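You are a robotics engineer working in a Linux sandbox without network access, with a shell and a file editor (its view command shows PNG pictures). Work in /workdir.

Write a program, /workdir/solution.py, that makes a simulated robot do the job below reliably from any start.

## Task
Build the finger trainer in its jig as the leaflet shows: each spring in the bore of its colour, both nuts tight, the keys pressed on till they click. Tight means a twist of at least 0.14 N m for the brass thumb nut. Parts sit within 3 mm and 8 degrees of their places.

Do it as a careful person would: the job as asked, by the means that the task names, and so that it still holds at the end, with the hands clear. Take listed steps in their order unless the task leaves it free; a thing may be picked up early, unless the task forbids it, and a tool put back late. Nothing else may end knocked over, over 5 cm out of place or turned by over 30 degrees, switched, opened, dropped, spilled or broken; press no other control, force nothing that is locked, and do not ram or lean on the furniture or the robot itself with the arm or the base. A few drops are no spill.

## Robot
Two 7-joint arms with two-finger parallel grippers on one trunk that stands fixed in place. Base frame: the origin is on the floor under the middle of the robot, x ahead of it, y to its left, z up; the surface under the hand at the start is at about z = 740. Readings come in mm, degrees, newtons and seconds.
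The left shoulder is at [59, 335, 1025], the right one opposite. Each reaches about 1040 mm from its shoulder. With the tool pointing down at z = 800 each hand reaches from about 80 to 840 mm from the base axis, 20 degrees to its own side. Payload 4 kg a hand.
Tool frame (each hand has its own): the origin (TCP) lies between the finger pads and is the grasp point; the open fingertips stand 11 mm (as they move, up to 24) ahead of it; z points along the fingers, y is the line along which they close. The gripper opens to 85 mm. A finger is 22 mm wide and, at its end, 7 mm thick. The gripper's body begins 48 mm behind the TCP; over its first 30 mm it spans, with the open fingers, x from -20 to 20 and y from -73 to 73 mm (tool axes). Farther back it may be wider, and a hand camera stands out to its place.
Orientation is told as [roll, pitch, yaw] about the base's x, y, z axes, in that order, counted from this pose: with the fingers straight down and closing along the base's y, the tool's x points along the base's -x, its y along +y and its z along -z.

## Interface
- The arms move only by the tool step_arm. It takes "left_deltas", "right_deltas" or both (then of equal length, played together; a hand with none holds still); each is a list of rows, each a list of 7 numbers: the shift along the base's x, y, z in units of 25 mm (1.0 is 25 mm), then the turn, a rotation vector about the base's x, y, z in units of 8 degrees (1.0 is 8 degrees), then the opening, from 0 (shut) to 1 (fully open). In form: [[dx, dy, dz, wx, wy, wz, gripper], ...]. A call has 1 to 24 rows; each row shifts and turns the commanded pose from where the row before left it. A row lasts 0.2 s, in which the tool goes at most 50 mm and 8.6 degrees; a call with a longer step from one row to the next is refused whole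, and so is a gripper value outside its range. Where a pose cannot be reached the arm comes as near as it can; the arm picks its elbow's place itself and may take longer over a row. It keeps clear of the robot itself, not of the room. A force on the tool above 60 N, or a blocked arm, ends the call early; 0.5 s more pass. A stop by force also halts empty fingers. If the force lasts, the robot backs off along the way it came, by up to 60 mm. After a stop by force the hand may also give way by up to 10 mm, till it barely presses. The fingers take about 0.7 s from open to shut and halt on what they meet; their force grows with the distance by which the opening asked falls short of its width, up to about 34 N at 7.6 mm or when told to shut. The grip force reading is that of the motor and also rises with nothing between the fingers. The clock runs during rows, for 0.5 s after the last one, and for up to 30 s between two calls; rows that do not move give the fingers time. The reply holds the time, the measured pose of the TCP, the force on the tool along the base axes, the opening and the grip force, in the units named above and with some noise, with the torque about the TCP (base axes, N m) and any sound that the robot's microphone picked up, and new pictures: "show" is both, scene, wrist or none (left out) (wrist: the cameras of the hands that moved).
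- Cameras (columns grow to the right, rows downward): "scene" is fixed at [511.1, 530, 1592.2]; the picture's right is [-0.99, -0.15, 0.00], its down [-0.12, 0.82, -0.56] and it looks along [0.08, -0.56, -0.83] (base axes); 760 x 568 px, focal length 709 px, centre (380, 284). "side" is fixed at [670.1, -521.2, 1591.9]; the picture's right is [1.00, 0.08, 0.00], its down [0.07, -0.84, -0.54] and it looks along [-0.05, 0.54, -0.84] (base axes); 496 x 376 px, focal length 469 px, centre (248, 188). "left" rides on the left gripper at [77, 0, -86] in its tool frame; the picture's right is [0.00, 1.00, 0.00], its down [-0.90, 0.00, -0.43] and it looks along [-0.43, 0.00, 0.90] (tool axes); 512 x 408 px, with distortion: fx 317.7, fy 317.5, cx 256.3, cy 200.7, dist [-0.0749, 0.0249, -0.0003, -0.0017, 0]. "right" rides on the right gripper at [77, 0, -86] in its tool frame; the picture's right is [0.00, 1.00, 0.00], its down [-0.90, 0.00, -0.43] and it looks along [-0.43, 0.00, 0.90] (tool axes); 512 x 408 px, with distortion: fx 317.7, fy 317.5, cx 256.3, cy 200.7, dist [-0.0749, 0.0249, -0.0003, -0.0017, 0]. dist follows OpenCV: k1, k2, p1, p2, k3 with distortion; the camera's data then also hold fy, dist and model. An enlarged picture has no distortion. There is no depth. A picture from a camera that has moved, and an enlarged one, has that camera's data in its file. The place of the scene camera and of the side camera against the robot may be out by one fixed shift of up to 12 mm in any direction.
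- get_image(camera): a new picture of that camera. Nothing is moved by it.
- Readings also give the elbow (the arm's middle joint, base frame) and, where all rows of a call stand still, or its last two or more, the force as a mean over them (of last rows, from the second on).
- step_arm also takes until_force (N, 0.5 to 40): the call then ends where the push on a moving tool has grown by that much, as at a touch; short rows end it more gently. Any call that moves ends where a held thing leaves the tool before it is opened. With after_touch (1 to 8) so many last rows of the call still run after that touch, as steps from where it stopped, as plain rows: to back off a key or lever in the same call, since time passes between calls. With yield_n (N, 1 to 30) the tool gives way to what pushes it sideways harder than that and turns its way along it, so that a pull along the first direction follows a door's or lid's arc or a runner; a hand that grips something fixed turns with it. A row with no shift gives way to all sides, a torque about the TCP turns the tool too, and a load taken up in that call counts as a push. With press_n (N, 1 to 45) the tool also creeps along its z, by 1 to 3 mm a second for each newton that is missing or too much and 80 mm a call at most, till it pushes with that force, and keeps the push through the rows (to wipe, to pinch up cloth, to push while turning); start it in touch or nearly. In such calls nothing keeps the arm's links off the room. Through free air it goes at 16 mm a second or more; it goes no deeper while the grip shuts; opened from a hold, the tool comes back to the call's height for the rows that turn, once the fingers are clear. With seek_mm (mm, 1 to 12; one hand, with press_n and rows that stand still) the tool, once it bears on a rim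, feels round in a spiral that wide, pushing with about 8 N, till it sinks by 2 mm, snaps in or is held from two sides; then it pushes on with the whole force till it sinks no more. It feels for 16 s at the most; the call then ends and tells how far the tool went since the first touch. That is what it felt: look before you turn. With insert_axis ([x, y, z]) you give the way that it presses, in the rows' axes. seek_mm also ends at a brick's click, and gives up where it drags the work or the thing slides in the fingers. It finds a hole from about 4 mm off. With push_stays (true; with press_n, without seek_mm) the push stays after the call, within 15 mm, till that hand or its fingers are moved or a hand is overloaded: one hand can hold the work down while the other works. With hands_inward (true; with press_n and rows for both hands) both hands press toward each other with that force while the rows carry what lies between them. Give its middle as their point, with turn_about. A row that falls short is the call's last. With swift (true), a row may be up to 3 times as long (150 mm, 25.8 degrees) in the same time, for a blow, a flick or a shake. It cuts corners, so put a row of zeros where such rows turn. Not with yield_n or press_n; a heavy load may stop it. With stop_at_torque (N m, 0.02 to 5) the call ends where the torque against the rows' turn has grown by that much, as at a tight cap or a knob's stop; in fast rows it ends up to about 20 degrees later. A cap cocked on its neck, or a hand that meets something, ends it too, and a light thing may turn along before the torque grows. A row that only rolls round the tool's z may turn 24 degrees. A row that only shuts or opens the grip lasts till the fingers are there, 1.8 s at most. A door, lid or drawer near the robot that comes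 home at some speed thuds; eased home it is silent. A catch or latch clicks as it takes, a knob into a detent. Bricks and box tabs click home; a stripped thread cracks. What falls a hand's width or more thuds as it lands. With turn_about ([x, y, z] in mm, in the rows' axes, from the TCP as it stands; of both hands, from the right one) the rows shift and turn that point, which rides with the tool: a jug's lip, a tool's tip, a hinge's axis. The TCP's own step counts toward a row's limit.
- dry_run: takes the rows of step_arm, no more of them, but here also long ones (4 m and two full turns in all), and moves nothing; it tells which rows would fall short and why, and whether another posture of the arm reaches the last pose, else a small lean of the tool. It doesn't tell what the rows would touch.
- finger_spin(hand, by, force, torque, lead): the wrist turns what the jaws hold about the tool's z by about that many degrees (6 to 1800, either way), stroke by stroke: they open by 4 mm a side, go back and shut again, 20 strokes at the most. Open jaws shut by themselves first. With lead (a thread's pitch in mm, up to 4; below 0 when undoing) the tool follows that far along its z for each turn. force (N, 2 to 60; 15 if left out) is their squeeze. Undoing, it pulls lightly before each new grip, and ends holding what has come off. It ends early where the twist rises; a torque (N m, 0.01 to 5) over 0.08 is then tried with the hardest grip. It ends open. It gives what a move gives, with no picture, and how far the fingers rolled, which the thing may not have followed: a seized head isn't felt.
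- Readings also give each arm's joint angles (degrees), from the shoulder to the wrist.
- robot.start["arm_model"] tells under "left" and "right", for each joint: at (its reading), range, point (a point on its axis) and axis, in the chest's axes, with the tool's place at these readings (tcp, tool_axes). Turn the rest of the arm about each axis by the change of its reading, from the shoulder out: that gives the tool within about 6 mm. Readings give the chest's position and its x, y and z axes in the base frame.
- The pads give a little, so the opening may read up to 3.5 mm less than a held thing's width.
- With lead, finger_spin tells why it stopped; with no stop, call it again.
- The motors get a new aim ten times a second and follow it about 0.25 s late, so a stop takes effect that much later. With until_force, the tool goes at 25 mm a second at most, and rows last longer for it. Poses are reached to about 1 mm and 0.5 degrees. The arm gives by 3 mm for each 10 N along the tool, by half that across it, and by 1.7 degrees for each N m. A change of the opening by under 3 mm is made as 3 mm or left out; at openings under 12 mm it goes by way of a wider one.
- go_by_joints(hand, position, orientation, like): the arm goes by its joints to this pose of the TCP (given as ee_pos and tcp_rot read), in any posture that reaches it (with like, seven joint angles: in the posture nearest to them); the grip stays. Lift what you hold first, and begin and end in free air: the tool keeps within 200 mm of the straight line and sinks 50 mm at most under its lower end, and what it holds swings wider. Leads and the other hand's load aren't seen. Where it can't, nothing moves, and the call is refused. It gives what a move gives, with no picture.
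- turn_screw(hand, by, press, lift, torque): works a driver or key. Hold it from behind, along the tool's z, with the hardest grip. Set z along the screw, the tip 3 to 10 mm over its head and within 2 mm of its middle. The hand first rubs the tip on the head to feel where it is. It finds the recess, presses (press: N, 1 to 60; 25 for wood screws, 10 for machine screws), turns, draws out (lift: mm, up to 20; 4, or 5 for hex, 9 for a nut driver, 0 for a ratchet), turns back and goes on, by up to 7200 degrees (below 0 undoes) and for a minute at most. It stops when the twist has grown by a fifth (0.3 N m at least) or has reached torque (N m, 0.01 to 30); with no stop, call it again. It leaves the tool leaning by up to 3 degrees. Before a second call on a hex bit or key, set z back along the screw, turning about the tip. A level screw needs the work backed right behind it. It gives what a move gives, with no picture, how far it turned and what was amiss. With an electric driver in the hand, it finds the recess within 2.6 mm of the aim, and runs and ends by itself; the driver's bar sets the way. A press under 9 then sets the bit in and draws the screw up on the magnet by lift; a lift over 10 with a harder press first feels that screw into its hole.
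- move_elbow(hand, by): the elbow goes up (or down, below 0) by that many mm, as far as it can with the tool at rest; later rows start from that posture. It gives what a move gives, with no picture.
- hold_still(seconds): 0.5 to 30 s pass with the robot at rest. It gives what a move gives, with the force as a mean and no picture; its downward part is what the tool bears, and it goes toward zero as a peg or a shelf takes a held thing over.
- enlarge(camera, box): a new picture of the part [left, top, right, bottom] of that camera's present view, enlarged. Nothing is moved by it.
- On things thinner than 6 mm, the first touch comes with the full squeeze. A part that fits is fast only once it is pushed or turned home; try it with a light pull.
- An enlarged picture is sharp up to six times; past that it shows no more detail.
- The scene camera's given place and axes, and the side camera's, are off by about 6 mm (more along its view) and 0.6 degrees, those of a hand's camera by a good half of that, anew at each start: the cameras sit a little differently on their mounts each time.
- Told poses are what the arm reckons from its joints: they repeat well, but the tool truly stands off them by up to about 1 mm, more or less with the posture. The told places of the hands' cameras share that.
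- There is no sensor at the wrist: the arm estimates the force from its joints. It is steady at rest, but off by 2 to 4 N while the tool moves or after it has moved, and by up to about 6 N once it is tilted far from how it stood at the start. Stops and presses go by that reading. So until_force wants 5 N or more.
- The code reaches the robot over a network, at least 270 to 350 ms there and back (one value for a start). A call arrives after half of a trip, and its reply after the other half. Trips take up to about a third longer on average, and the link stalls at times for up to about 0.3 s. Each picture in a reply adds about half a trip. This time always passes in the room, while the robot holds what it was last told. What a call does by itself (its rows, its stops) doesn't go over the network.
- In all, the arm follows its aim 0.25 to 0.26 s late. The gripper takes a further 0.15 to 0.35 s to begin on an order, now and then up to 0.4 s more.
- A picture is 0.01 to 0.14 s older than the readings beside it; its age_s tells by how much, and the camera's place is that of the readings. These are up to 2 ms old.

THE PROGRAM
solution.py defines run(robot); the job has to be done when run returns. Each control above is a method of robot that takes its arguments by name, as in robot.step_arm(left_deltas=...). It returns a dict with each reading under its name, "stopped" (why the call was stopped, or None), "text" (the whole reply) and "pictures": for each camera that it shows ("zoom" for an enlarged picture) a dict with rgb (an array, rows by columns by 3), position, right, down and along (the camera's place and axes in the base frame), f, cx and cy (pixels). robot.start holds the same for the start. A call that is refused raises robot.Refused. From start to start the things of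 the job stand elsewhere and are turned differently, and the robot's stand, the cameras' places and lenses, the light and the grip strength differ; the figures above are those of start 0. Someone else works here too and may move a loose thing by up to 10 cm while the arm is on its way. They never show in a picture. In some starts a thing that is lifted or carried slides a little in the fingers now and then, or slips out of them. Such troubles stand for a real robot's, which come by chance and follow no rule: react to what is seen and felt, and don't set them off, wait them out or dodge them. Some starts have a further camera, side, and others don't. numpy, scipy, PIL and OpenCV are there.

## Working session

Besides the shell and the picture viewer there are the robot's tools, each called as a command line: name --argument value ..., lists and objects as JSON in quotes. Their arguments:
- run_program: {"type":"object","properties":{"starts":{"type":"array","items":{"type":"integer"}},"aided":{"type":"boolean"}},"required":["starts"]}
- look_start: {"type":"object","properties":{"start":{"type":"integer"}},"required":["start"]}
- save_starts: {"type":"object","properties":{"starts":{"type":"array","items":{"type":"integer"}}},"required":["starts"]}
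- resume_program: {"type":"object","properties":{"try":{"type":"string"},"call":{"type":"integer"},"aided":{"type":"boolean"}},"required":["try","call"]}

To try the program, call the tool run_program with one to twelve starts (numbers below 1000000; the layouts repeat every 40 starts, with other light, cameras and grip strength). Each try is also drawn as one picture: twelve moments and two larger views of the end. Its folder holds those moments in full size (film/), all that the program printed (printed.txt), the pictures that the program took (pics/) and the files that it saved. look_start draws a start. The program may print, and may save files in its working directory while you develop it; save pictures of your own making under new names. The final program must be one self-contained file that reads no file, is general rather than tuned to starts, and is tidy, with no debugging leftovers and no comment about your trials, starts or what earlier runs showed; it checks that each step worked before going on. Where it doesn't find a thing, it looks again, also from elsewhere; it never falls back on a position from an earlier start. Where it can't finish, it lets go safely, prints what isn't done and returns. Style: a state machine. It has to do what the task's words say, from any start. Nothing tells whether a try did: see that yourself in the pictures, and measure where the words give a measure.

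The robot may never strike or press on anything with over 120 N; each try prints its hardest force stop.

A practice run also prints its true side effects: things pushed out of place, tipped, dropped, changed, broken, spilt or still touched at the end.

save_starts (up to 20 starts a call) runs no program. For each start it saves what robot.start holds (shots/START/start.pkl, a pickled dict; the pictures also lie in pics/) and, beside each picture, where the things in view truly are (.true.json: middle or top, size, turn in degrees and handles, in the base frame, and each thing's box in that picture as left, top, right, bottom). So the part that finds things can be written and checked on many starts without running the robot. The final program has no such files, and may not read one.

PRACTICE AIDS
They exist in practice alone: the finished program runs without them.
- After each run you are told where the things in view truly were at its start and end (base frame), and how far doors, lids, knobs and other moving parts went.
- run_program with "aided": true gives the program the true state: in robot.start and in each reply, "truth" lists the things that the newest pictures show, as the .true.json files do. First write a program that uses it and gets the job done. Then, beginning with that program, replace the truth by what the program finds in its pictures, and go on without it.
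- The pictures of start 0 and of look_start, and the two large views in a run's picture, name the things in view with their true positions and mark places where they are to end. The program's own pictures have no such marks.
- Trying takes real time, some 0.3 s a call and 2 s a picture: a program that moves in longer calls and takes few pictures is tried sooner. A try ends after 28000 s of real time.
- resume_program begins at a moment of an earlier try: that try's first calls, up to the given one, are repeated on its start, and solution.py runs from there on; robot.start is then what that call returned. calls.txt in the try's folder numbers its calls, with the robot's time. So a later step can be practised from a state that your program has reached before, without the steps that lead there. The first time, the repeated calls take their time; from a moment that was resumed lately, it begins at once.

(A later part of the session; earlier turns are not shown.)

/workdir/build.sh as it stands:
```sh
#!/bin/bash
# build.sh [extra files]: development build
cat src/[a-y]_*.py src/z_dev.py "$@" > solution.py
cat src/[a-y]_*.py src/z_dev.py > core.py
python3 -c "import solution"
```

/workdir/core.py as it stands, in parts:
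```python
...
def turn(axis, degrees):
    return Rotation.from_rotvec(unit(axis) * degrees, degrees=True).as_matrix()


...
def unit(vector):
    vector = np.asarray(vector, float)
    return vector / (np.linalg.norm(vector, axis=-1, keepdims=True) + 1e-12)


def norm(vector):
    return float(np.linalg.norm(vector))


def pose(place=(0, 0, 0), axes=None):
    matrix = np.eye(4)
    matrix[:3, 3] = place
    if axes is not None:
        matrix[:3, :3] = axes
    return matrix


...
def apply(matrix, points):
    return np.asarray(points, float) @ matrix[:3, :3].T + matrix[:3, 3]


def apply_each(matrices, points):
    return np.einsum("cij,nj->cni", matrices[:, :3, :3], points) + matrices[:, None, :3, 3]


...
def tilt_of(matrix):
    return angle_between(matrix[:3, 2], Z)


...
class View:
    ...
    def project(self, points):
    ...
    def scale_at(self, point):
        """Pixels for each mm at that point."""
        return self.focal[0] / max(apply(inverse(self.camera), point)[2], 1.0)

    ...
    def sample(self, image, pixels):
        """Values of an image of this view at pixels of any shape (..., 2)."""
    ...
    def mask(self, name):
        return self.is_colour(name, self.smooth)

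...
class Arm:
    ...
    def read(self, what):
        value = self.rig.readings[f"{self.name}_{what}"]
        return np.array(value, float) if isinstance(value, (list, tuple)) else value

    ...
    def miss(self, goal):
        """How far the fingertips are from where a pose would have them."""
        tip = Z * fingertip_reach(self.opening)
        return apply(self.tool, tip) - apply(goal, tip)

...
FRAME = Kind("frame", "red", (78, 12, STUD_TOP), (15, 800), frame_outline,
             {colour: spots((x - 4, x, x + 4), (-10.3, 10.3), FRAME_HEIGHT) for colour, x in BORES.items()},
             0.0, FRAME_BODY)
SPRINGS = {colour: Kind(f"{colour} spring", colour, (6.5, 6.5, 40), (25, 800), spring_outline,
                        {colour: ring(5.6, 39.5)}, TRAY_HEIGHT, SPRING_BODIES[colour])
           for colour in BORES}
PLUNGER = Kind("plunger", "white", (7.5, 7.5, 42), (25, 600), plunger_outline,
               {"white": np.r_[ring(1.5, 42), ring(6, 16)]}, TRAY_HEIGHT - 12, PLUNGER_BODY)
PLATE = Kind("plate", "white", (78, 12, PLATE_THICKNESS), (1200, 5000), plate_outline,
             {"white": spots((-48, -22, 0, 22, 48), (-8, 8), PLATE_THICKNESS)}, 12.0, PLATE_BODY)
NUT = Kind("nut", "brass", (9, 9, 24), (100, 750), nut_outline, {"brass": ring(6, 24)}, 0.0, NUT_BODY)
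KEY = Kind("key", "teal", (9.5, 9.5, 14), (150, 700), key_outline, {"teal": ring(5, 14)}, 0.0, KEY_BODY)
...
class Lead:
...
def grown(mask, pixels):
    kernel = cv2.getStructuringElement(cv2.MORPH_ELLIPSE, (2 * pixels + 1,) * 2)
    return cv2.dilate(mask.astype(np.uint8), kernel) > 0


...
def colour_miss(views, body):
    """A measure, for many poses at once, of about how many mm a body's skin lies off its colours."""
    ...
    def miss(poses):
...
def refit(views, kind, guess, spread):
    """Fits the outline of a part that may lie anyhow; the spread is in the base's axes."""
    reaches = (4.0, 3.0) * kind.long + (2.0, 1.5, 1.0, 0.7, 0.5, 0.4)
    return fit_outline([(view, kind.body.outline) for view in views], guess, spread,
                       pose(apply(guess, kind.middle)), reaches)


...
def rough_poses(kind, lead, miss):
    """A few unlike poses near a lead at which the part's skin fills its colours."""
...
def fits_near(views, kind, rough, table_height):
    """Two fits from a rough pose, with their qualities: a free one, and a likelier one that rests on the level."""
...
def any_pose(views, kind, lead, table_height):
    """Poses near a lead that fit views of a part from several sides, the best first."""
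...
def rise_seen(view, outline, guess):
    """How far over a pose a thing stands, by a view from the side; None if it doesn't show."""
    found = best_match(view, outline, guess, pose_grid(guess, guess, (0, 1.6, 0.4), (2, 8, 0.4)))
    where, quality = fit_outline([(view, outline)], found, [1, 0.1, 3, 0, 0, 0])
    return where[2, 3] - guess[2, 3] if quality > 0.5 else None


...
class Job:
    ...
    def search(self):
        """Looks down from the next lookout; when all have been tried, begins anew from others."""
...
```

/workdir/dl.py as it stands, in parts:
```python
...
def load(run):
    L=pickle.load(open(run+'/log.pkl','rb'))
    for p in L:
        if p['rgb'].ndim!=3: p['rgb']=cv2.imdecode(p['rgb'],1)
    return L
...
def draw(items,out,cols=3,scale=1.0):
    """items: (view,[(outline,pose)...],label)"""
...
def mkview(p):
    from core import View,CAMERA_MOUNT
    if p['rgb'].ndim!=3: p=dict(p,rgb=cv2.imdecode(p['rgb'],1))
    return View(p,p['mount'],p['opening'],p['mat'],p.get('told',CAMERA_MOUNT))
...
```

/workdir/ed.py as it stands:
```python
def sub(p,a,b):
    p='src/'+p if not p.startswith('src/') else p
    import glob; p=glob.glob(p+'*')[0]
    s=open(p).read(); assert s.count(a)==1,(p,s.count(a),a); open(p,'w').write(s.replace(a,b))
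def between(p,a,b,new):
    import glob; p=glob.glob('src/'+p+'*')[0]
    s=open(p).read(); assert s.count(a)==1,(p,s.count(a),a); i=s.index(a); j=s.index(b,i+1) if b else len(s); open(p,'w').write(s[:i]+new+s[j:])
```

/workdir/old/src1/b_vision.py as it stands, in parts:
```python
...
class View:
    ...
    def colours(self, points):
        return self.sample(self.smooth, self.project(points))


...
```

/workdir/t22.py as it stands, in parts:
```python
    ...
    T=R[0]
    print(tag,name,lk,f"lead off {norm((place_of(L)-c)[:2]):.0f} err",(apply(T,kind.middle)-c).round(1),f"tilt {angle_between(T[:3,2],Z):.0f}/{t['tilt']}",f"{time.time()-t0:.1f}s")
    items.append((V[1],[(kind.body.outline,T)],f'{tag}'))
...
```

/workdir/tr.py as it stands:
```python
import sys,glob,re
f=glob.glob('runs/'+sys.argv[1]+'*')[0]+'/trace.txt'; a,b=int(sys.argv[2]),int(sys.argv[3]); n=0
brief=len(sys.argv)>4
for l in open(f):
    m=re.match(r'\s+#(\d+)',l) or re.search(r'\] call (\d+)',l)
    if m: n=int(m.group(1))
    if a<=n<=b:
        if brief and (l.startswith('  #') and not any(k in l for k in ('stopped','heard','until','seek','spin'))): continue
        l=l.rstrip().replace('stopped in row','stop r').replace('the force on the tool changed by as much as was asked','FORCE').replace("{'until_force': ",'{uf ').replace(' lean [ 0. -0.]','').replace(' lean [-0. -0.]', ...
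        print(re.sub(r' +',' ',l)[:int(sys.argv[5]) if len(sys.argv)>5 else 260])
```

run_program --starts '[1,2,3,4,5,6]' --aided true

```text
start 1: the program ran to its end; ended at 418 s after 255 calls; force stops 0; side effects: none; picture: runs/021_start1/film.png
truly, at the start (base frame, mm): black trainer frame middle [816.0, 66.0, 775.0], turned -94.0 degrees; silver guide plate middle [861.0, -123.0, 755.0], turned -95.0 degrees; yellow spring middle [703.0, 231.0, 776.0], turned -51.0 degrees; white plunger middle [599.0, 276.0, 765.0], turned -51.0 degrees; red spring middle [641.0, 310.0, 776.0], turned -51.0 degrees; white plunger middle [630.0, 237.0, 765.0], turned -51.0 degrees; green spring middle [735.0, 192.0, 776.0], turned -51.0 degrees; white plunger middle [661.0, 198.0, 765.0], turned -51.0 degrees; blue spring middle [672.0, 270.0, 776.0], turned -51.0 degrees; white plunger middle [692.0, 159.0, 765.0], turned -51.0 degrees; teal finger key middle [670.0, -182.0, 747.0], turned -75.0 degrees; teal finger key middle [581.0, -123.0, 747.0], turned -69.0 degrees; teal finger key middle [646.0, -57.0, 747.0], turned -101.0 degrees; teal finger key middle [797.0, -212.0, 747.0], turned -75.0 degrees; brass thumb nut middle [535.0, -237.0, 752.0], turned -67.0 degrees; brass thumb nut middle [771.0, -340.0, 752.0], turned -112.0 degrees
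truly, at the end (base frame, mm): 
Stopped: the blue spring is nowhere to be seen. Not done: put in the blue spring; put in the green spring; put in the red spring; put in the yellow spring; put a plunger on the blue spring; put a plunger on the green spring; put a plunger on the red spring; put a plunger on the yellow spring; put on the guide plate; put on the nut at the square end; put on the nut at the round end; tighten the nut at the square end; tighten the nut at the round end; press on the key over the yellow spring; press on the key over the red spring; press on the key over the green spring; press on the key over the blue spring
[drop0] 0:AIM>LOST@27 0:(90>-90) 0:(90>0) [drop1] 1:AIM>LOST@114 1:(90>0) 1:SURVEY>FIND@149 1:SURVEY>FIND@161 1:SURVEY>FIND@170 1:FIND>FIND@180 1:SURVEY>FIND@197 1:SURVEY>FIND@206 1:SURVEY>FIND@216 1:FIND>FIND@223 1:FIND>FIND@243 1:FIND>FIND@246 1:FIND>FIND@249 | sim 418s real 440s calls 255

start 2: the program ran to its end; ended at 334 s after 210 calls; force stops 0; side effects: none; picture: runs/021_start2/film.png
truly, at the start (base frame, mm): black trainer frame middle [801.0, 72.0, 775.0], turned -121.0 degrees; silver guide plate middle [849.0, -107.0, 755.0], turned -58.0 degrees; yellow spring middle [617.0, 152.0, 776.0], turned -111.0 degrees; white plunger middle [602.0, 264.0, 765.0], turned -111.0 degrees; red spring middle [653.0, 245.0, 776.0], turned -111.0 degrees; white plunger middle [584.0, 218.0, 765.0], turned -111.0 degrees; green spring middle [599.0, 105.0, 776.0], turned -111.0 degrees; white plunger middle [566.0, 171.0, 765.0], turned -111.0 degrees; blue spring middle [635.0, 198.0, 776.0], turned -111.0 degrees; white plunger middle [548.0, 125.0, 765.0], turned -111.0 degrees; teal finger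 key middle [638.0, -126.0, 747.0], turned -88.0 degrees; teal finger key middle [556.0, -236.0, 747.0], turned -76.0 degrees; teal finger key middle [674.0, -131.0, 747.0], turned -89.0 degrees; teal finger key middle [739.0, -241.0, 747.0], turned -120.0 degrees; brass thumb nut middle [571.0, -192.0, 752.0], turned -75.0 degrees; brass thumb nut middle [729.0, -307.0, 752.0], turned -124.0 degrees
truly, at the end (base frame, mm): black trainer frame middle [701.0, 0.0, 785.0], turned -90.0 degrees; silver guide plate middle [849.0, -107.0, 755.0], turned -58.0 degrees; yellow spring middle [617.0, 152.0, 776.0], turned -111.0 degrees; white plunger middle [602.0, 264.0, 765.0], turned -111.0 degrees; red spring middle [653.0, 245.0, 776.0], turned -111.0 degrees; white plunger middle [584.0, 218.0, 765.0], turned -111.0 degrees; green spring middle [599.0, 105.0, 776.0], turned -111.0 degrees; white plunger middle [566.0, 171.0, 765.0], turned -111.0 degrees; blue spring middle [580.0, -91.0, 760.0], turned -169.0 degrees; white plunger middle [548.0, 125.0, 765.0], turned -111.0 degrees; teal finger key middle [638.0, -126.0, 747.0], turned -88.0 degrees; teal finger key middle [556.0, -236.0, 747.0], turned -76.0 degrees; teal finger key middle [674.0, -131.0, 747.0], turned -89.0 degrees; teal finger key middle [739.0, -241.0, 747.0], turned -120.0 degrees; brass thumb nut middle [571.0, -192.0, 752.0], turned -75.0 degrees; brass thumb nut middle [729.0, -307.0, 752.0], turned -124.0 degrees
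Stopped: the blue spring is nowhere to be seen. Not done: put in the blue spring; put in the green spring; put in the red spring; put in the yellow spring; put a plunger on the blue spring; put a plunger on the green spring; put a plunger on the red spring; put a plunger on the yellow spring; put on the guide plate; put on the nut at the square end; put on the nut at the round end; tighten the nut at the square end; tighten the nut at the round end; press on the key over the yellow spring; press on the key over the red spring; press on the key over the green spring; press on the key over the blue spring
[drop1] 1:AIM>LOST@49 1:(72>90) 1:(90>0) 1:SURVEY>FIND@113 1:SURVEY>FIND@122 1:SURVEY>FIND@131 1:FIND>FIND@141 1:FIND>FIND@143 1:SURVEY>FIND@154 1:SURVEY>FIND@163 1:SURVEY>FIND@172 1:FIND>FIND@174 1:FIND>FIND@178 1:FIND>FIND@186 1:FIND>FIND@204 | sim 333s real 361s calls 210

start 3: the program ran to its end; ended at 534 s after 334 calls; force stops 0; side effects: none; picture: runs/021_start3/film.png
truly, at the start (base frame, mm): black trainer frame middle [857.0, 64.0, 775.0], turned -96.0 degrees; silver guide plate middle [773.0, -55.0, 755.0], turned -99.0 degrees; yellow spring middle [671.0, 288.0, 776.0], turned -60.0 degrees; white plunger middle [574.0, 348.0, 765.0], turned -60.0 degrees; red spring middle [621.0, 375.0, 776.0], turned -60.0 degrees; white plunger middle [599.0, 305.0, 765.0], turned -60.0 degrees; green spring middle [696.0, 245.0, 776.0], turned -60.0 degrees; white plunger middle [624.0, 262.0, 765.0], turned -60.0 degrees; blue spring middle [646.0, 332.0, 776.0], turned -60.0 degrees; white plunger middle [649.0, 218.0, 765.0], turned -60.0 degrees; teal finger key middle [601.0, -145.0, 747.0], turned -103.0 degrees; teal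 finger key middle [595.0, -274.0, 747.0], turned -120.0 degrees; teal finger key middle [646.0, -173.0, 747.0], turned -80.0 degrees; teal finger key middle [696.0, -182.0, 747.0], turned -63.0 degrees; brass thumb nut middle [767.0, -227.0, 752.0], turned -53.0 degrees; brass thumb nut middle [591.0, -317.0, 752.0], turned -100.0 degrees
truly, at the end (base frame, mm): black trainer frame middle [700.0, 0.0, 785.0], turned -90.0 degrees; silver guide plate middle [775.0, -54.0, 755.0], turned -97.0 degrees; yellow spring middle [671.0, 288.0, 776.0], turned -60.0 degrees; white plunger middle [574.0, 348.0, 765.0], turned -60.0 degrees; red spring middle [579.0, 59.0, 760.0], turned 79.0 degrees; white plunger middle [599.0, 305.0, 765.0], turned -60.0 degrees; green spring middle [700.0, -11.0, 778.0], turned -61.0 degrees; white plunger middle [624.0, 262.0, 765.0], turned -60.0 degrees; blue spring middle [699.0, -33.0, 778.0], turned -58.0 degrees; white plunger middle [649.0, 218.0, 765.0], turned -60.0 degrees; teal finger key middle [601.0, -145.0, 747.0], turned -103.0 degrees; teal finger key middle [595.0, -274.0, 747.0], turned -120.0 degrees; teal finger key middle [646.0, -173.0, 747.0], turned -80.0 degrees; teal finger key middle [696.0, -182.0, 747.0], turned -63.0 degrees; brass thumb nut middle [767.0, -227.0, 752.0], turned -53.0 degrees; brass thumb nut middle [591.0, -317.0, 752.0], turned -100.0 degrees
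Stopped: the red spring is nowhere to be seen. Not done: put in the red spring; put in the yellow spring; put a plunger on the blue spring; put a plunger on the green spring; put a plunger on the red spring; put a plunger on the yellow spring; put on the guide plate; put on the nut at the square end; put on the nut at the round end; tighten the nut at the square end; tighten the nut at the round end; press on the key over the yellow spring; press on the key over the red spring; press on the key over the green spring; press on the key over the blue spring
[drop0] 0:AIM>LOST@27 0:(90>90) 0:(90>0) [drop3] 3:AIM>LOST@166 3:SURVEY>FIND@178 3:SURVEY>FIND@187 3:(90>90) 3:(90>0) 3:SURVEY>FIND@242 3:SURVEY>FIND@251 3:SURVEY>FIND@260 3:SURVEY>FIND@288 3:SURVEY>FIND@297 3:SURVEY>FIND@307 3:FIND>FIND@309 3:FIND>FIND@313 | sim 534s real 594s calls 334

start 4: the program ran to its end; ended at 530 s after 317 calls; force stops 0; side effects: none; picture: runs/021_start4/film.png
truly, at the start (base frame, mm): black trainer frame middle [767.0, 87.0, 775.0], turned -89.0 degrees; silver guide plate middle [811.0, -159.0, 755.0], turned -59.0 degrees; yellow spring middle [757.0, 278.0, 776.0], turned -88.0 degrees; white plunger middle [699.0, 376.0, 765.0], turned -88.0 degrees; red spring middle [753.0, 378.0, 776.0], turned -88.0 degrees; white plunger middle [701.0, 326.0, 765.0], turned -88.0 degrees; green spring middle [759.0, 228.0, 776.0], turned -88.0 degrees; white plunger middle [703.0, 276.0, 765.0], turned -88.0 degrees; blue spring middle [755.0, 328.0, 776.0], turned -88.0 degrees; white plunger middle [705.0, 226.0, 765.0], turned -88.0 degrees; teal finger key middle [766.0, -50.0, 747.0], turned -57.0 degrees; teal finger key middle [604.0, -265.0, 747.0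], turned -95.0 degrees; teal finger key middle [718.0, -200.0, 747.0], turned -54.0 degrees; teal finger key middle [595.0, -170.0, 747.0], turned -78.0 degrees; brass thumb nut middle [645.0, -337.0, 752.0], turned -116.0 degrees; brass thumb nut middle [715.0, -312.0, 752.0], turned -123.0 degrees
truly, at the end (base frame, mm): black trainer frame middle [791.0, 125.0, 752.0], turned -76.0 degrees; silver guide plate middle [811.0, -159.0, 755.0], turned -59.0 degrees; yellow spring middle [766.0, 276.0, 776.0], turned -85.0 degrees; white plunger middle [704.0, 371.0, 765.0], turned -85.0 degrees; red spring middle [758.0, 375.0, 776.0], turned -85.0 degrees; white plunger middle [708.0, 321.0, 765.0], turned -85.0 degrees; green spring middle [770.0, 226.0, 776.0], turned -85.0 degrees; white plunger middle [712.0, 271.0, 765.0], turned -85.0 degrees; blue spring middle [762.0, 325.0, 776.0], turned -85.0 degrees; white plunger middle [716.0, 221.0, 765.0], turned -85.0 degrees; teal finger key middle [766.0, -50.0, 747.0], turned -57.0 degrees; teal finger key middle [604.0, -265.0, 747.0], turned -95.0 degrees; teal finger key middle [718.0, -200.0, 747.0], turned -54.0 degrees; teal finger key middle [595.0, -170.0, 747.0], turned -78.0 degrees; brass thumb nut middle [645.0, -337.0, 752.0], turned -116.0 degrees; brass thumb nut middle [715.0, -312.0, 752.0], turned -123.0 degrees
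Stopped: too many tries to pick. Not done: put the frame in the jig; put in the blue spring; put in the green spring; put in the red spring; put in the yellow spring; put a plunger on the blue spring; put a plunger on the green spring; put a plunger on the red spring; put a plunger on the yellow spring; put on the guide plate; put on the nut at the square end; put on the nut at the round end; tighten the nut at the square end; tighten the nut at the round end; press on the key over the yellow spring; press on the key over the red spring; press on the key over the green spring; press on the key over the blue spring
[drop0] 0:AIM>LOST@28 0:PICK>FIND@47 0:PICK>FIND@65 0:PICK>FIND@81 0:PICK>FIND@97 0:PICK>FIND@113 0:PICK>FIND@129 0:PICK>FIND@145 0:PICK>FIND@161 0:PICK>FIND@189 0:PICK>FIND@205 0:PICK>FIND@221 0:PICK>FIND@237 0:PICK>FIND@253 0:PICK>FIND@271 0:PICK>FIND@287 0:FIND>FIND@291 | sim 530s real 796s calls 317

start 5: the program ran to its end; ended at 462 s after 284 calls; force stops 0; side effects: none; picture: runs/021_start5/film.png
truly, at the start (base frame, mm): black trainer frame middle [829.0, 143.0, 775.0], turned -104.0 degrees; silver guide plate middle [826.0, -163.0, 755.0], turned -73.0 degrees; yellow spring middle [713.0, 270.0, 776.0], turned -67.0 degrees; white plunger middle [624.0, 342.0, 765.0], turned -67.0 degrees; red spring middle [674.0, 363.0, 776.0], turned -67.0 degrees; white plunger middle [644.0, 295.0, 765.0], turned -67.0 degrees; green spring middle [732.0, 224.0, 776.0], turned -67.0 degrees; white plunger middle [663.0, 249.0, 765.0], turned -67.0 degrees; blue spring middle [694.0, 316.0, 776.0], turned -67.0 degrees; white plunger middle [683.0, 203.0, 765.0], turned -67.0 degrees; teal finger key middle [670.0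, -165.0, 747.0], turned -88.0 degrees; teal finger key middle [559.0, -188.0, 747.0], turned -93.0 degrees; teal finger key middle [681.0, -236.0, 747.0], turned -56.0 degrees; teal finger key middle [617.0, -151.0, 747.0], turned -55.0 degrees; brass thumb nut middle [568.0, -260.0, 752.0], turned -95.0 degrees; brass thumb nut middle [671.0, -300.0, 752.0], turned -102.0 degrees
truly, at the end (base frame, mm): black trainer frame middle [700.0, 0.0, 785.0], turned -90.0 degrees; silver guide plate middle [826.0, -163.0, 755.0], turned -73.0 degrees; yellow spring middle [700.0, 33.0, 778.0], turned -72.0 degrees; white plunger middle [699.0, 34.0, 807.0], turned -70.0 degrees; red spring middle [700.0, 11.0, 778.0], turned -67.0 degrees; white plunger middle [701.0, 11.0, 807.0], turned -64.0 degrees; green spring middle [700.0, -11.0, 778.0], turned -69.0 degrees; white plunger middle [701.0, -11.0, 807.0], turned -68.0 degrees; blue spring middle [701.0, -33.0, 778.0], turned -68.0 degrees; white plunger middle [701.0, -33.0, 807.0], turned -68.0 degrees; teal finger key middle [670.0, -165.0, 747.0], turned -88.0 degrees; teal finger key middle [559.0, -188.0, 747.0], turned -93.0 degrees; teal finger key middle [681.0, -236.0, 747.0], turned -56.0 degrees; teal finger key middle [617.0, -151.0, 747.0], turned -55.0 degrees; brass thumb nut middle [568.0, -260.0, 752.0], turned -95.0 degrees; brass thumb nut middle [671.0, -300.0, 752.0], turned -102.0 degrees
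The finger trainer is built.
[drop0] 0:AIM>LOST@29 7:FIND>FIND@178 8:FIND>FIND@201 [drop8] 8:AIM>LOST@212 8:(97>97) 8:(97>0) | sim 462s real 533s calls 284

start 6: the program ran to its end; ended at 513 s after 326 calls; force stops 0; side effects: none; picture: runs/021_start6/film.png
truly, at the start (base frame, mm): black trainer frame middle [824.0, 70.0, 775.0], turned -102.0 degrees; silver guide plate middle [797.0, -126.0, 755.0], turned -107.0 degrees; yellow spring middle [678.0, 210.0, 776.0], turned -124.0 degrees; white plunger middle [688.0, 323.0, 765.0], turned -124.0 degrees; red spring middle [733.0, 294.0, 776.0], turned -124.0 degrees; white plunger middle [660.0, 282.0, 765.0], turned -124.0 degrees; green spring middle [650.0, 169.0, 776.0], turned -124.0 degrees; white plunger middle [633.0, 240.0, 765.0], turned -124.0 degrees; blue spring middle [705.0, 252.0, 776.0], turned -124.0 degrees; white plunger middle [605.0, 199.0, 765.0], turned -124.0 degrees; teal finger key middle [687.0, -158.0, 747.0], turned -106.0 degrees; teal finger key middle [547.0, -192.0, 747.0], turned -62.0 degrees; teal finger key middle [610.0, -75.0, 747.0], turned -51.0 degrees; teal finger key middle [694.0, -283.0, 747.0], turned -60.0 degrees; brass thumb nut middle [770.0, -286.0, 752.0], turned -130.0 degrees; brass thumb nut middle [615.0, -243.0, 752.0], turned -103.0 degrees
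truly, at the end (base frame, mm): black trainer frame middle [701.0, 0.0, 785.0], turned -90.0 degrees; silver guide plate middle [797.0, -126.0, 755.0], turned -107.0 degrees; yellow spring middle [678.0, 210.0, 776.0], turned -124.0 degrees; white plunger middle [688.0, 323.0, 765.0], turned -124.0 degrees; red spring middle [733.0, 294.0, 776.0], turned -124.0 degrees; white plunger middle [660.0, 282.0, 765.0], turned -124.0 degrees; green spring middle [580.0, 29.0, 760.0], turned 41.0 degrees; white plunger middle [633.0, 240.0, 765.0], turned -124.0 degrees; blue spring middle [701.0, -34.0, 778.0], turned -119.0 degrees; white plunger middle [605.0, 199.0, 765.0], turned -124.0 degrees; teal finger key middle [687.0, -158.0, 747.0], turned -106.0 degrees; teal finger key middle [547.0, -192.0, 747.0], turned -62.0 degrees; teal finger key middle [610.0, -75.0, 747.0], turned -51.0 degrees; teal finger key middle [694.0, -283.0, 747.0], turned -60.0 degrees; brass thumb nut middle [770.0, -286.0, 752.0], turned -130.0 degrees; brass thumb nut middle [615.0, -243.0, 752.0], turned -103.0 degrees
Stopped: the green spring is nowhere to be seen. Not done: put in the green spring; put in the red spring; put in the yellow spring; put a plunger on the blue spring; put a plunger on the green spring; put a plunger on the red spring; put a plunger on the yellow spring; put on the guide plate; put on the nut at the square end; put on the nut at the round end; tighten the nut at the square end; tighten the nut at the round end; press on the key over the yellow spring; press on the key over the red spring; press on the key over the green spring; press on the key over the blue spring
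[drop0] 0:AIM>LOST@27 0:(90>-90) 0:(90>0) [drop1] 1:AIM>LOST@112 [drop2] 2:AIM>LOST@150 2:(72>90) 2:(90>0) 2:SURVEY>FIND@205 2:SURVEY>FIND@214 2:SURVEY>FIND@223 2:SURVEY>FIND@247 2:FIND>FIND@249 2:SURVEY>FIND@260 2:SURVEY>FIND@269 2:SURVEY>FIND@279 2:FIND>FIND@281 2:FIND>FIND@288 2:SURVEY>FIND@305 2:FIND>FIND@319 2:FIND>FIND@325 | sim 513s real 572s calls 326
```

```bash
cd /workdir && python3 tr.py 021_start2 95 125 brief 300; echo; python3 tr.py 021_start4 26 70 brief 300
```

```text
 fit22 pic38 outline [577.46 -41.32 746.47] yaw -89.9 lean [ 0.1 -57.3] q0.69
 #97 159.3 r 8x [ 0.3 -1.1 -32.5] {uf 8} -> [577.5, -82.5, 762.8] [0.3, 55.1, -89.8] F[-2.3, -0.4, 2.9] w27.2
 TRUTH [([577, -63, 778], -180, 90)]
SET_DOWN [put in the blue spring] call 99 t=163
 #102 171.7 r 4x [-0.1 0. -9. ] {uf 6} -> [580.6, -74.5, 779.5] [0, -35, -89.9] F[2.9, 1.6, 1.7] w12.7 stop r 4 (right hand): FORCE
FIND [put in the blue spring] call 104 t=175
SURVEY [put in the blue spring] call 106 t=178
 fit23 pic42 any_pose lead [580.4 -89.33 739.68] []
 TRUTH [([580, -91, 760], -169, 180)]
FIND [put in the blue spring] call 113 t=184
SURVEY [put in the blue spring] call 115 t=189
 fit24 pic48 any_pose lead [689.76 -28.74 739.68] []
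 TRUTH [([580, -91, 760], -169, 180)]
FIND [put in the blue spring] call 122 t=195
SURVEY [put in the blue spring] call 124 t=199

 TRUTH [([766, 87, 807], -89, 0)]
AIM [put the frame in the jig] call 26 t=45
CHAOS 0 2 7
 TRUTH [([790, 126, 752], -76, 90)]
LOST [put the frame in the jig] call 28 t=48
 TRUTH [([790, 126, 752], -76, 90)]
FIND [put the frame in the jig] call 31 t=54
SURVEY [put the frame in the jig] call 33 t=56
 fit14 pic16 any_pose lead [771.39 124.3 739.99] [([789.7, 127.4, 752.4], 90), ([789.9, 127.5, 752.7], 89)]
 plan [755.75 119.12 752.43] yaw -76.2 lean [55.7 13.6] tilt 90 rest -90 w 16.0 21.0 crowd 2.7 left [-166.25 -8. -0. ] flip None stretch 709 cpu 1.0
 TRUTH [([790, 126, 752], -76, 90)]
PICK [put the frame in the jig] call 42 t=66
 fit15 pic20 tipped_frame [755.38 117.44 752.43] yaw -76.3 lean [55.7 13.6] q0.62
 #45 75.3 l 8x [ -0.2 -1.5 -31.8] {uf 8} -> [791.3, 194.2, 781.1] [-0.1, 8, -166.2] F[-1, -1.1, 1.1] w20.8 stop r 8 (left hand): FORCE
 TRUTH [([790, 126, 752], -76, 90)]
FIND [put the frame in the jig] call 47 t=78
SEARCH [put the frame in the jig] call 47 t=78
FIND [put the frame in the jig] call 49 t=82
SURVEY [put the frame in the jig] call 51 t=85
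 fit16 pic25 any_pose lead [790.99 129.89 739.99] [([789.8, 127.2, 752.2], 90), ([789.8, 127.2, 752.3], 90), ([789.9, 127.3, 752.3], 90)]
 plan [755.8 118.92 752.25] yaw -76.2 lean [55.7 13.6] tilt 90 rest -90 w 16.0 30.0 crowd 1.0 left [-166.24 -8. 0. ] flip None stretch 709 cpu 0.9
 TRUTH [([790, 126, 752], -76, 90)]
PICK [put the frame in the jig] call 60 t=96
 fit17 pic29 tipped_frame [755.57 117.75 752.55] yaw -76.3 lean [55.7 13.6] q0.59
 #63 104.8 l 8x [ -0. -1.4 -31.4] {uf 8} -> [790, 193.3, 780.4] [-0.3, 7.8, -166.5] F[-0.1, 1.6, 0.1] w30.0 stop r 8 (left hand): FORCE
 TRUTH [([790, 126, 752], -76, 90)]
FIND [put the frame in the jig] call 65 t=107
SURVEY [put the frame in the jig] call 67 t=112
```

```bash
cd /workdir && cat > pv.py <<'E'
import sys,glob,dl
run=glob.glob('runs/'+sys.argv[1]+'*')[0]; L=dl.load(run)
class V: pass
items=[]
for i in eval(sys.argv[2]):
    v=V(); v.rgb=L[i]['rgb']; items.append((v,[],f"{i} {L[i]['tag']}"))
dl.draw(items,'view/a.png',int(sys.argv[3]),float(sys.argv[4]))
E
python3 pv.py 021_start2 "range(39,45)" 3 0.9; cp view/a.png view/b.png; python3 pv.py 021_start4 "[13,14,15,16,18,20]" 3 0.9
```

```text
(no output)
```

View /workdir/view/b.png

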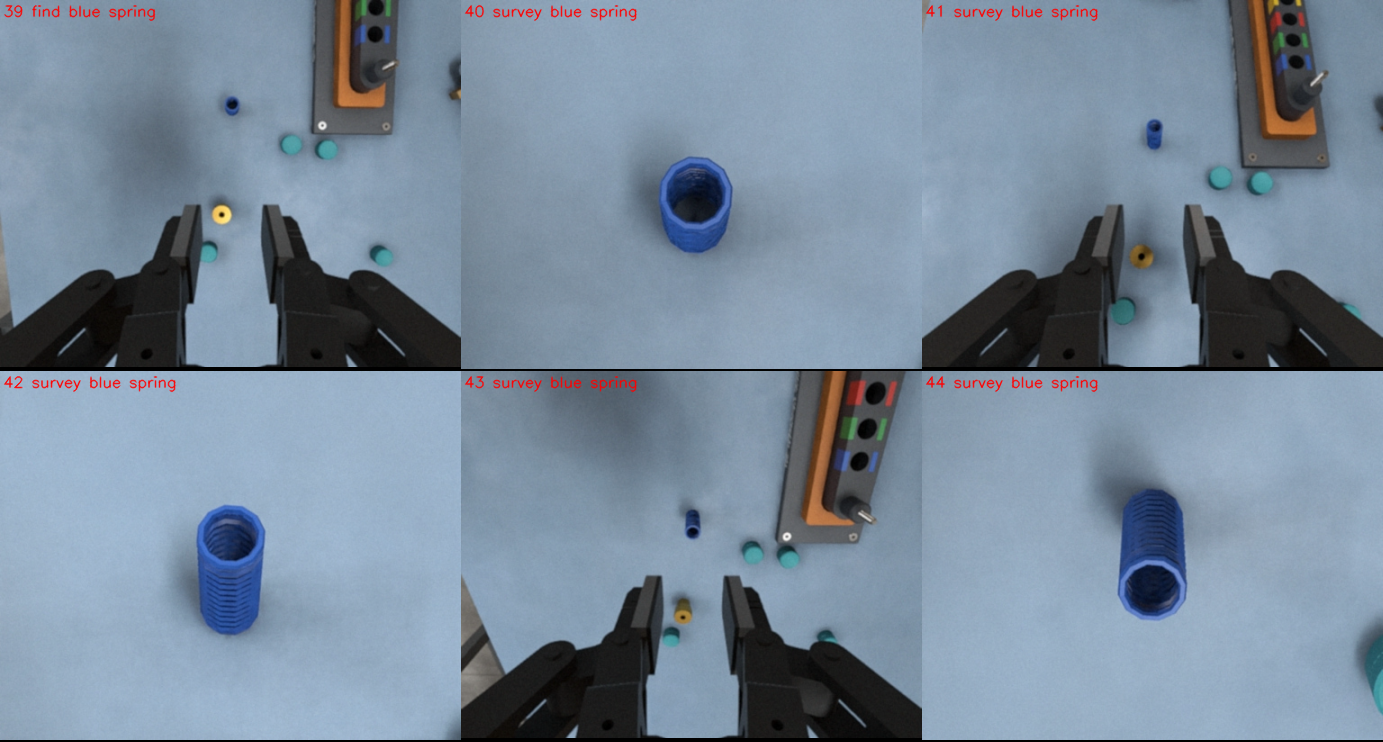

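View /workdir/view/a.png

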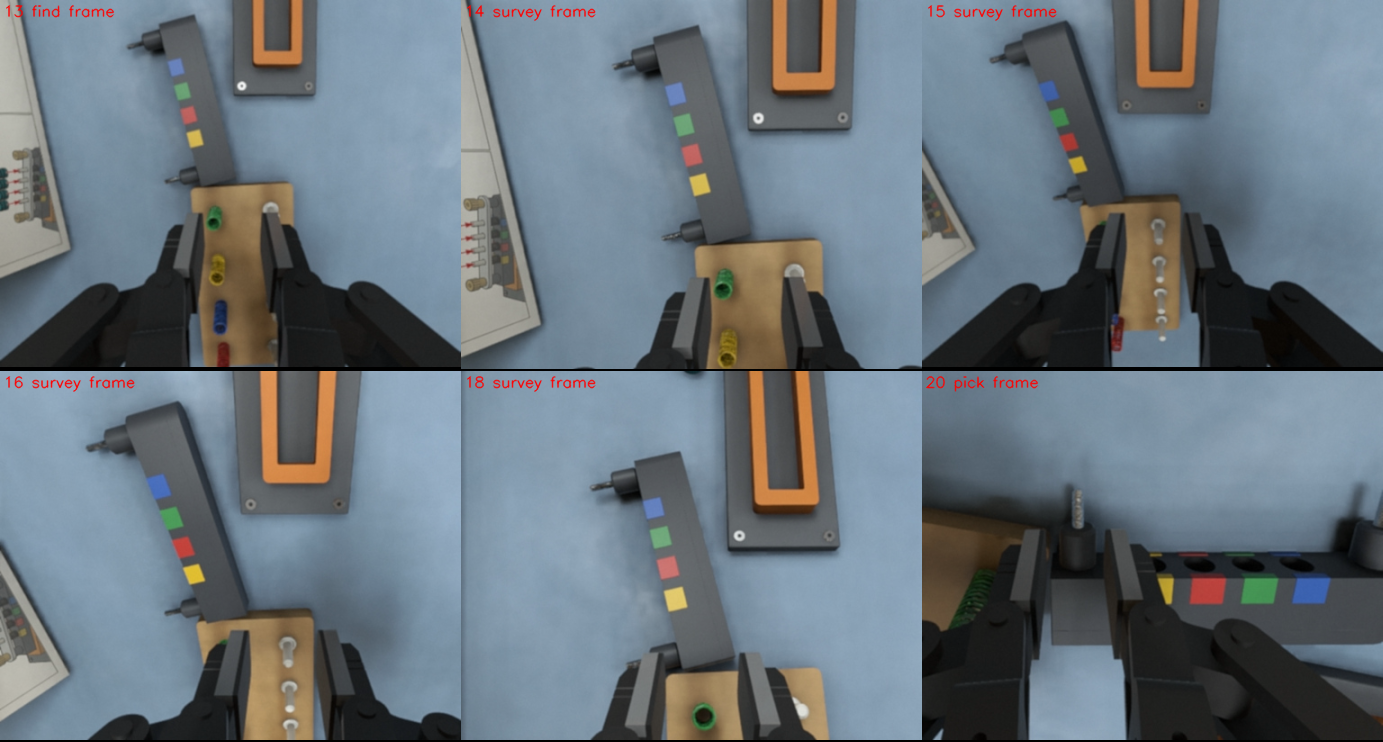

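```bash
cd /workdir && cat > t24.py <<'E'
"""all SURVEY close views of runs: any_pose against truth"""
import dl,sys,time,core,glob,re,pickle
from core import *
K={k.name:k for k in (FRAME,PLATE,PLUNGER,NUT,KEY,*SPRINGS.values())}
def surveys(pat):
    for run in sorted(glob.glob('runs/'+pat+'*')):
        L=None; lines=open(run+'/trace.txt').read().split('\n')
        for n,l in enumerate(lines):
            m=re.search(r'pic(\d+) any_pose lead \[(.*?)\] (.*)',l)
            if not m: continue
            L=L or pickle.load(open(run+'/log.pkl','rb')); i=int(m.group(1)); name=L[i]['tag'].split(' ',1)[1]
            tr=next((eval(x.split('TRUTH')[1]) for x in lines[n:n+14] if 'TRUTH' in x),[])
            lead=np.array(m.group(2).split(),float)
            t=min(tr,key=lambda t:norm(np.array(t[0][:2])-lead[:2]),default=None)
            yield f"{run[5:]}/{i}",K[name],lead,t,m.group(3),(lambda L=L,i=i:[dl.mkview(L[k]) for k in (i-2,i,i+2)])
if __name__=='__main__':
  items=[]; seen=set()
  for tag,kind,lead,t,old,V in surveys(sys.argv[1]):
    if kind.name.split()[-1] not in sys.argv[2].split(','): continue
    key=(tag.split('/')[0],tuple((lead/15).round()),str(t))
    if key in seen: continue
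    seen.add(key); V=V(); miss=colour_miss(V,kind.body); c=np.array(t[0],float)
    Lp=pose(lead,turn(Z,t[1]*kind.long)); R=any_pose(V,kind,Lp,740.)
    s=f"{tag} {kind.name} lead off {norm((lead-c)[:2]):.0f} true {t} old {'ok' if old!='[]' else 'none'} -> "
    if R:
        T=R[0]; q=refit(V,kind,T,[.1]*6)[1]; s+=f"err {(apply(T,kind.middle)-c).round(1)} tilt {tilt_of(T):.0f} q {q:.2f} miss {miss(T[None])[0]:.2f}"
    else:
        s+='NONE'
        if t[2]%180==0:
            T,q=refit(V,kind,pose(c-kind.middle),[2,2,.3,0,0,0]); s+=f" at truth q {q:.2f} miss {miss(T[None])[0]:.2f}"
    print(s)
E
python3 t24.py 021 spring
```

```text
021_start1/47 blue spring lead off 16 true ([697.0, -38.0, 791.0], -1.0, 90) old ok -> err [ 0.4 -0.  -0. ] tilt 90 q 0.47 miss -0.16
021_start1/55 blue spring lead off 1 true ([610.0, 60.0, 760.0], 16.0, 179) old none -> NONE
021_start1/62 blue spring lead off 122 true ([610.0, 60.0, 760.0], 16.0, 179) old none -> NONE
021_start1/68 blue spring lead off 136 true ([610.0, 60.0, 760.0], 16.0, 179) old none -> NONE
021_start2/26 blue spring lead off 3 true ([645.0, 26.0, 752.0], 99.0, 73) old ok -> err [0.9 2.5 0.4] tilt 72 q 0.53 miss -0.30
021_start2/34 blue spring lead off 1 true ([577.0, -63.0, 747.0], -180.0, 90) old ok -> err [ 0.3  1.4 -0.2] tilt 90 q 0.60 miss -0.36
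021_start2/42 blue spring lead off 2 true ([580.0, -91.0, 760.0], -169.0, 180) old none -> NONE at truth q 0.64 miss 1.88
021_start2/48 blue spring lead off 126 true ([580.0, -91.0, 760.0], -169.0, 180) old none -> NONE at truth q 0.00 miss 19.02
021_start2/54 blue spring lead off 145 true ([580.0, -91.0, 760.0], -169.0, 180) old none -> NONE at truth q 0.00 miss 16.19
021_start3/64 red spring lead off 65 true ([755.0, 14.0, 747.0], -25.0, 90) old none -> NONE
021_start3/70 red spring lead off 44 true ([755.0, 14.0, 747.0], -25.0, 90) old none -> NONE
021_start3/76 red spring lead off 1 true ([755.0, 14.0, 747.0], -25.0, 90) old ok -> err [ 0.6 -0.3 -0.6] tilt 90 q 0.54 miss -0.45
021_start3/84 red spring lead off 1 true ([575.0, 31.0, 747.0], 0.0, 90) old ok -> err [ 0.6 -0.9  0.4] tilt 90 q 0.51 miss -0.28
021_start3/92 red spring lead off 1 true ([579.0, 59.0, 760.0], 79.0, 180) old none -> NONE at truth q 0.70 miss 1.88
021_start3/98 red spring lead off 121 true ([579.0, 59.0, 760.0], 79.0, 180) old none -> NONE at truth q 0.00 miss 18.88
021_start3/104 red spring lead off 142 true ([579.0, 59.0, 760.0], 79.0, 180) old none -> NONE at truth q 0.00 miss 15.65
021_start6/46 blue spring lead off 3 true ([705.0, 252.0, 776.0], -124.0, 0) old ok -> err [ 0.5 -1.3  0.1] tilt 0 q 0.86 miss 1.88
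021_start6/60 green spring lead off 1 true ([647.0, 53.0, 752.0], -78.0, 72) old ok -> err [-0.6 -1.2  1.2] tilt 108 q 0.53 miss -0.23
021_start6/68 green spring lead off 0 true ([607.0, -1.0, 747.0], 0.0, 90) old ok -> err [-0.5 -1.3 -0.5] tilt 90 q 0.49 miss -0.24
021_start6/76 green spring lead off 2 true ([580.0, 29.0, 760.0], 41.0, 0) old none -> NONE at truth q 0.75 miss 1.93
021_start6/82 green spring lead off 118 true ([580.0, 29.0, 760.0], 41.0, 0) old none -> NONE at truth q 0.00 miss 18.70
021_start6/88 green spring lead off 138 true ([580.0, 29.0, 760.0], 41.0, 0) old none -> NONE at truth q 0.00 miss 15.55
021_start6/100 green spring lead off 347 true ([580.0, 29.0, 760.0], 41.0, 0) old none -> NONE at truth q 0.00 miss 233.20
021_start6/114 green spring lead off 136 true ([580.0, 29.0, 760.0], 41.0, 0) old none -> NONE at truth q 0.00 miss 15.43
```

```bash
cd /workdir && python3 - <<'E'
from ed import *
between('e_','def colour_miss(','def refit(','''def colour_miss(views, body):
    """A measure, for many poses at once, of about how many mm a body's skin lies off its colours."""
    distances = {}
    for view, colour in product(views, body.skin):
        gap = max(1, int(view.focal[0] / 300))
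        distances[view, colour] = cv2.distanceTransform(
            grown(~grown(view.mask(colour), gap), gap).astype(np.uint8), cv2.DIST_L2, 3)

    def miss(poses, fill=0.2 * body.coiled):
        total, count, spread = 30.0, 1.0, 0.0
        for (view, colour), distance in distances.items():
            points = apply_each(poses, body.skin[colour][:, 0])
            ways = np.einsum("cij,nj->cni", poses[:, :3, :3], body.skin[colour][:, 1])
            shown = (ways * unit(view.eye - points)).sum(-1) >= 0.2 * (ways * ways).sum(-1)
            pixels, scale = view.project(points), view.scale_at(points.mean((0, 1)))
            off = view.sample(distance, pixels) / scale
            total, count = total + (shown * 8 * np.log1p(off / 8)).sum(1), count + shown.sum(1)
            spread += np.sqrt(pixels.var(1).sum(1)) * np.linalg.norm(points.mean(1) - view.eye, axis=1) / view.focal[0]
        return total / count - fill * (spread / len(distances) - 15)

    return miss


''')
between('e_','def any_pose(','def rise_seen(','''def any_pose(views, kind, lead, table_height):
    """Poses near a lead that fit views of a part from several sides, the best first."""
    miss, fits = colour_miss(views, kind.body), []
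    starts = rough_poses(kind, lead, miss)
    for _ in range(3):
        for start in starts:
            fits += [(quality - miss(where[None])[0] / 5, quality - miss(where[None], 0)[0] / 5, where)
                     for where, quality in fits_near(views, kind, start, table_height)]
        fits.sort(key=lambda fit: -fit[0])
        if fits[0][1] > 0.75:
            break
        starts = [fits[0][2] @ pose((X if kind.long else Z) * slide) for slide in (-2.5, 0, 2.5)]
    global DBG; DBG=[(round(a,2),round(b,2),round(tilt_of(w))) for a,b,w in fits[:3]]
    return [where for _, merit, where in fits if merit > (0.35 if kind.body.coiled else 0.5)]


''')
E
./build.sh; sed -i 's/^    print(s)$/    print(s,[tuple(map(float,d)) for d in core.DBG])/' t24.py; python3 t24.py 021 spring | cut -c1-260;  sed -i 's/f"{time.time()-t0:.1f}s")$/f"{time.time()-t0:.1f}s",[tuple(map(float,d)) for d in core.DBG])/' t22.py; python3 t22.py spring 4 0.5
```

```text
021_start1/47 blue spring lead off 16 true ([697.0, -38.0, 791.0], -1.0, 90) old ok -> err [ 0.4 -0.  -0. ] tilt 90 q 0.47 miss -0.16 [(0.58, 0.37, 90.0), (0.58, 0.37, 90.0), (0.56, 0.35, 90.0)]
021_start1/55 blue spring lead off 1 true ([610.0, 60.0, 760.0], 16.0, 179) old none -> err [ 0.4 -0.6  0.1] tilt 0 q 0.63 miss 1.87 [(0.34, 0.59, 0.0), (0.34, 0.59, 0.0), (0.33, 0.58, 0.0)]
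021_start1/62 blue spring lead off 122 true ([610.0, 60.0, 760.0], 16.0, 179) old none -> NONE [(-0.3, -0.32, 40.0), (-0.31, -0.33, 140.0), (-0.31, -0.34, 40.0)]
021_start1/68 blue spring lead off 136 true ([610.0, 60.0, 760.0], 16.0, 179) old none -> NONE [(-0.32, -0.32, 40.0), (-0.32, -0.32, 40.0), (-0.33, -0.33, 41.0)]
021_start2/26 blue spring lead off 3 true ([645.0, 26.0, 752.0], 99.0, 73) old ok -> err [0.9 2.5 0.4] tilt 72 q 0.53 miss -0.30 [(0.66, 0.47, 72.0), (0.66, 0.46, 72.0), (0.54, 0.34, 74.0)]
021_start2/34 blue spring lead off 1 true ([577.0, -63.0, 747.0], -180.0, 90) old ok -> err [ 0.3  1.4 -0.2] tilt 90 q 0.60 miss -0.36 [(0.75, 0.54, 90.0), (0.75, 0.54, 90.0), (0.75, 0.54, 90.0)]
021_start2/42 blue spring lead off 2 true ([580.0, -91.0, 760.0], -169.0, 180) old none -> err [0.7 0.8 0.5] tilt 0 q 0.64 miss 1.88 [(0.36, 0.61, 0.0), (0.36, 0.61, 0.0), (0.35, 0.6, 0.0)]
021_start2/48 blue spring lead off 126 true ([580.0, -91.0, 760.0], -169.0, 180) old none -> NONE at truth q 0.00 miss 19.02 [(-0.26, -0.29, 41.0), (-0.26, -0.3, 41.0), (-0.26, -0.3, 41.0)]
021_start2/54 blue spring lead off 145 true ([580.0, -91.0, 760.0], -169.0, 180) old none -> NONE at truth q 0.00 miss 16.19 [(-0.26, -0.27, 139.0), (-0.27, -0.28, 41.0), (-0.3, -0.3, 139.0)]
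021_start3/64 red spring lead off 65 true ([755.0, 14.0, 747.0], -25.0, 90) old none -> NONE [(-0.26, -0.27, 144.0), (-0.27, -0.28, 36.0), (-0.28, -0.32, 51.0)]
021_start3/70 red spring lead off 44 true ([755.0, 14.0, 747.0], -25.0, 90) old none -> NONE [(0.03, -0.22, 90.0), (0.01, -0.24, 90.0), (-0.02, -0.27, 90.0)]
021_start3/76 red spring lead off 1 true ([755.0, 14.0, 747.0], -25.0, 90) old ok -> err [ 0.6 -0.3 -0.6] tilt 90 q 0.54 miss -0.45 [(0.71, 0.46, 90.0), (0.71, 0.46, 90.0), (0.71, 0.46, 90.0)]
021_start3/84 red spring lead off 1 true ([575.0, 31.0, 747.0], 0.0, 90) old ok -> err [ 0.6 -0.9  0.4] tilt 90 q 0.51 miss -0.28 [(0.65, 0.43, 90.0), (0.65, 0.43, 90.0), (0.64, 0.43, 90.0)]
021_start3/92 red spring lead off 1 true ([579.0, 59.0, 760.0], 79.0, 180) old none -> err [ 0.6 -0.6  0.5] tilt 0 q 0.73 miss 1.88 [(0.44, 0.69, 0.0), (0.43, 0.68, 0.0), (0.43, 0.68, 0.0)]
021_start3/98 red spring lead off 121 true ([579.0, 59.0, 760.0], 79.0, 180) old none -> NONE at truth q 0.00 miss 18.88 [(-0.25, -0.29, 139.0), (-0.26, -0.29, 41.0), (-0.27, -0.31, 139.0)]
021_start3/104 red spring lead off 142 true ([579.0, 59.0, 760.0], 79.0, 180) old none -> NONE at truth q 0.00 miss 15.65 [(0.04, -0.23, 90.0), (0.03, -0.23, 90.0), (0.03, -0.24, 90.0)]
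021_start6/46 blue spring lead off 3 true ([705.0, 252.0, 776.0], -124.0, 0) old ok -> err [ 0.5 -1.3  0.1] tilt 0 q 0.86 miss 1.88 [(0.57, 0.81, 0.0), (0.47, 0.71, 0.0), (0.47, 0.71, 180.0)]
021_start6/60 green spring lead off 1 true ([647.0, 53.0, 752.0], -78.0, 72) old ok -> err [-0.6 -1.2  1.2] tilt 108 q 0.53 miss -0.23 [(0.58, 0.38, 108.0), (0.58, 0.38, 108.0), (0.55, 0.37, 113.0)]
021_start6/68 green spring lead off 0 true ([607.0, -1.0, 747.0], 0.0, 90) old ok -> err [-0.5 -1.3 -0.5] tilt 90 q 0.49 miss -0.24 [(0.63, 0.42, 90.0), (0.63, 0.42, 90.0), (0.63, 0.42, 90.0)]
021_start6/76 green spring lead off 2 true ([580.0, 29.0, 760.0], 41.0, 0) old none -> err [-0.7 -1.   0.4] tilt 0 q 0.72 miss 1.92 [(0.42, 0.67, 0.0), (0.42, 0.67, 0.0), (0.42, 0.67, 0.0)]
021_start6/82 green spring lead off 118 true ([580.0, 29.0, 760.0], 41.0, 0) old none -> NONE at truth q 0.00 miss 18.70 [(-0.28, -0.31, 131.0), (-0.3, -0.31, 133.0), (-0.3, -0.31, 133.0)]
021_start6/88 green spring lead off 138 true ([580.0, 29.0, 760.0], 41.0, 0) old none -> NONE at truth q 0.00 miss 15.55 [(-0.31, -0.34, 43.0), (-0.31, -0.34, 43.0), (-0.32, -0.35, 43.0)]
021_start6/100 green spring lead off 347 true ([580.0, 29.0, 760.0], 41.0, 0) old none -> NONE at truth q 0.00 miss 233.20 [(-44.37, -45.38, 125.0), (-44.37, -45.39, 126.0), (-44.37, -45.36, 123.0)]
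021_start6/114 green spring lead off 136 true ([580.0, 29.0, 760.0], 41.0, 0) old none -> NONE at truth q 0.00 miss 15.43 [(-0.3, -0.3, 41.0), (-0.3, -0.29, 40.0), (-0.3, -0.29, 140.0)]
start10/26 blue spring  lead off 2 err [-0.8  0.1 -0.2] tilt 90/90 2.2s [(0.8, 0.57, 90.0), (0.8, 0.57, 90.0), (0.79, 0.56, 90.0)]
start10/36 green spring  lead off 3 err [ 1.  -0.3 -0.5] tilt 90/90 2.3s [(0.67, 0.43, 90.0), (0.67, 0.43, 90.0), (0.66, 0.43, 90.0)]
start10/46 red spring  lead off 2 err [-0.5  0.5 -0. ] tilt 90/90 2.3s [(0.75, 0.52, 90.0), (0.75, 0.52, 90.0), (0.74, 0.51, 90.0)]
start10/56 yellow spring  lead off 2 err [-0.9 -0.1 -0.8] tilt 90/90 2.2s [(0.78, 0.56, 90.0), (0.78, 0.56, 90.0), (0.78, 0.55, 90.0)]
start13/25 blue spring  lead off 3 err [-0.2  0.1 -0.9] tilt 92/90 2.2s [(0.67, 0.42, 92.0), (0.66, 0.41, 92.0), (0.66, 0.41, 92.0)]
start18/26 blue spring  lead off 3 err [0.4 0.6 0.2] tilt 0/0 1.5s [(0.63, 0.85, 0.0), (0.62, 0.83, 0.0), (0.54, 0.76, 180.0)]
start18/36 green spring  lead off 2 err [-0.2  1.1 -0.8] tilt 90/90 2.3s [(0.75, 0.51, 90.0), (0.75, 0.51, 90.0), (0.74, 0.5, 90.0)]
start18/46 red spring  lead off 1 err [-0.1  0.3 -0.1] tilt 0/0 1.5s [(0.64, 0.86, 0.0), (0.63, 0.85, 0.0), (0.55, 0.77, 180.0)]
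start18/56 yellow spring  lead off 1 err [-0.3  0.3 -0.8] tilt 90/90 2.3s [(0.76, 0.52, 90.0), (0.76, 0.52, 90.0), (0.76, 0.52, 90.0)]
```

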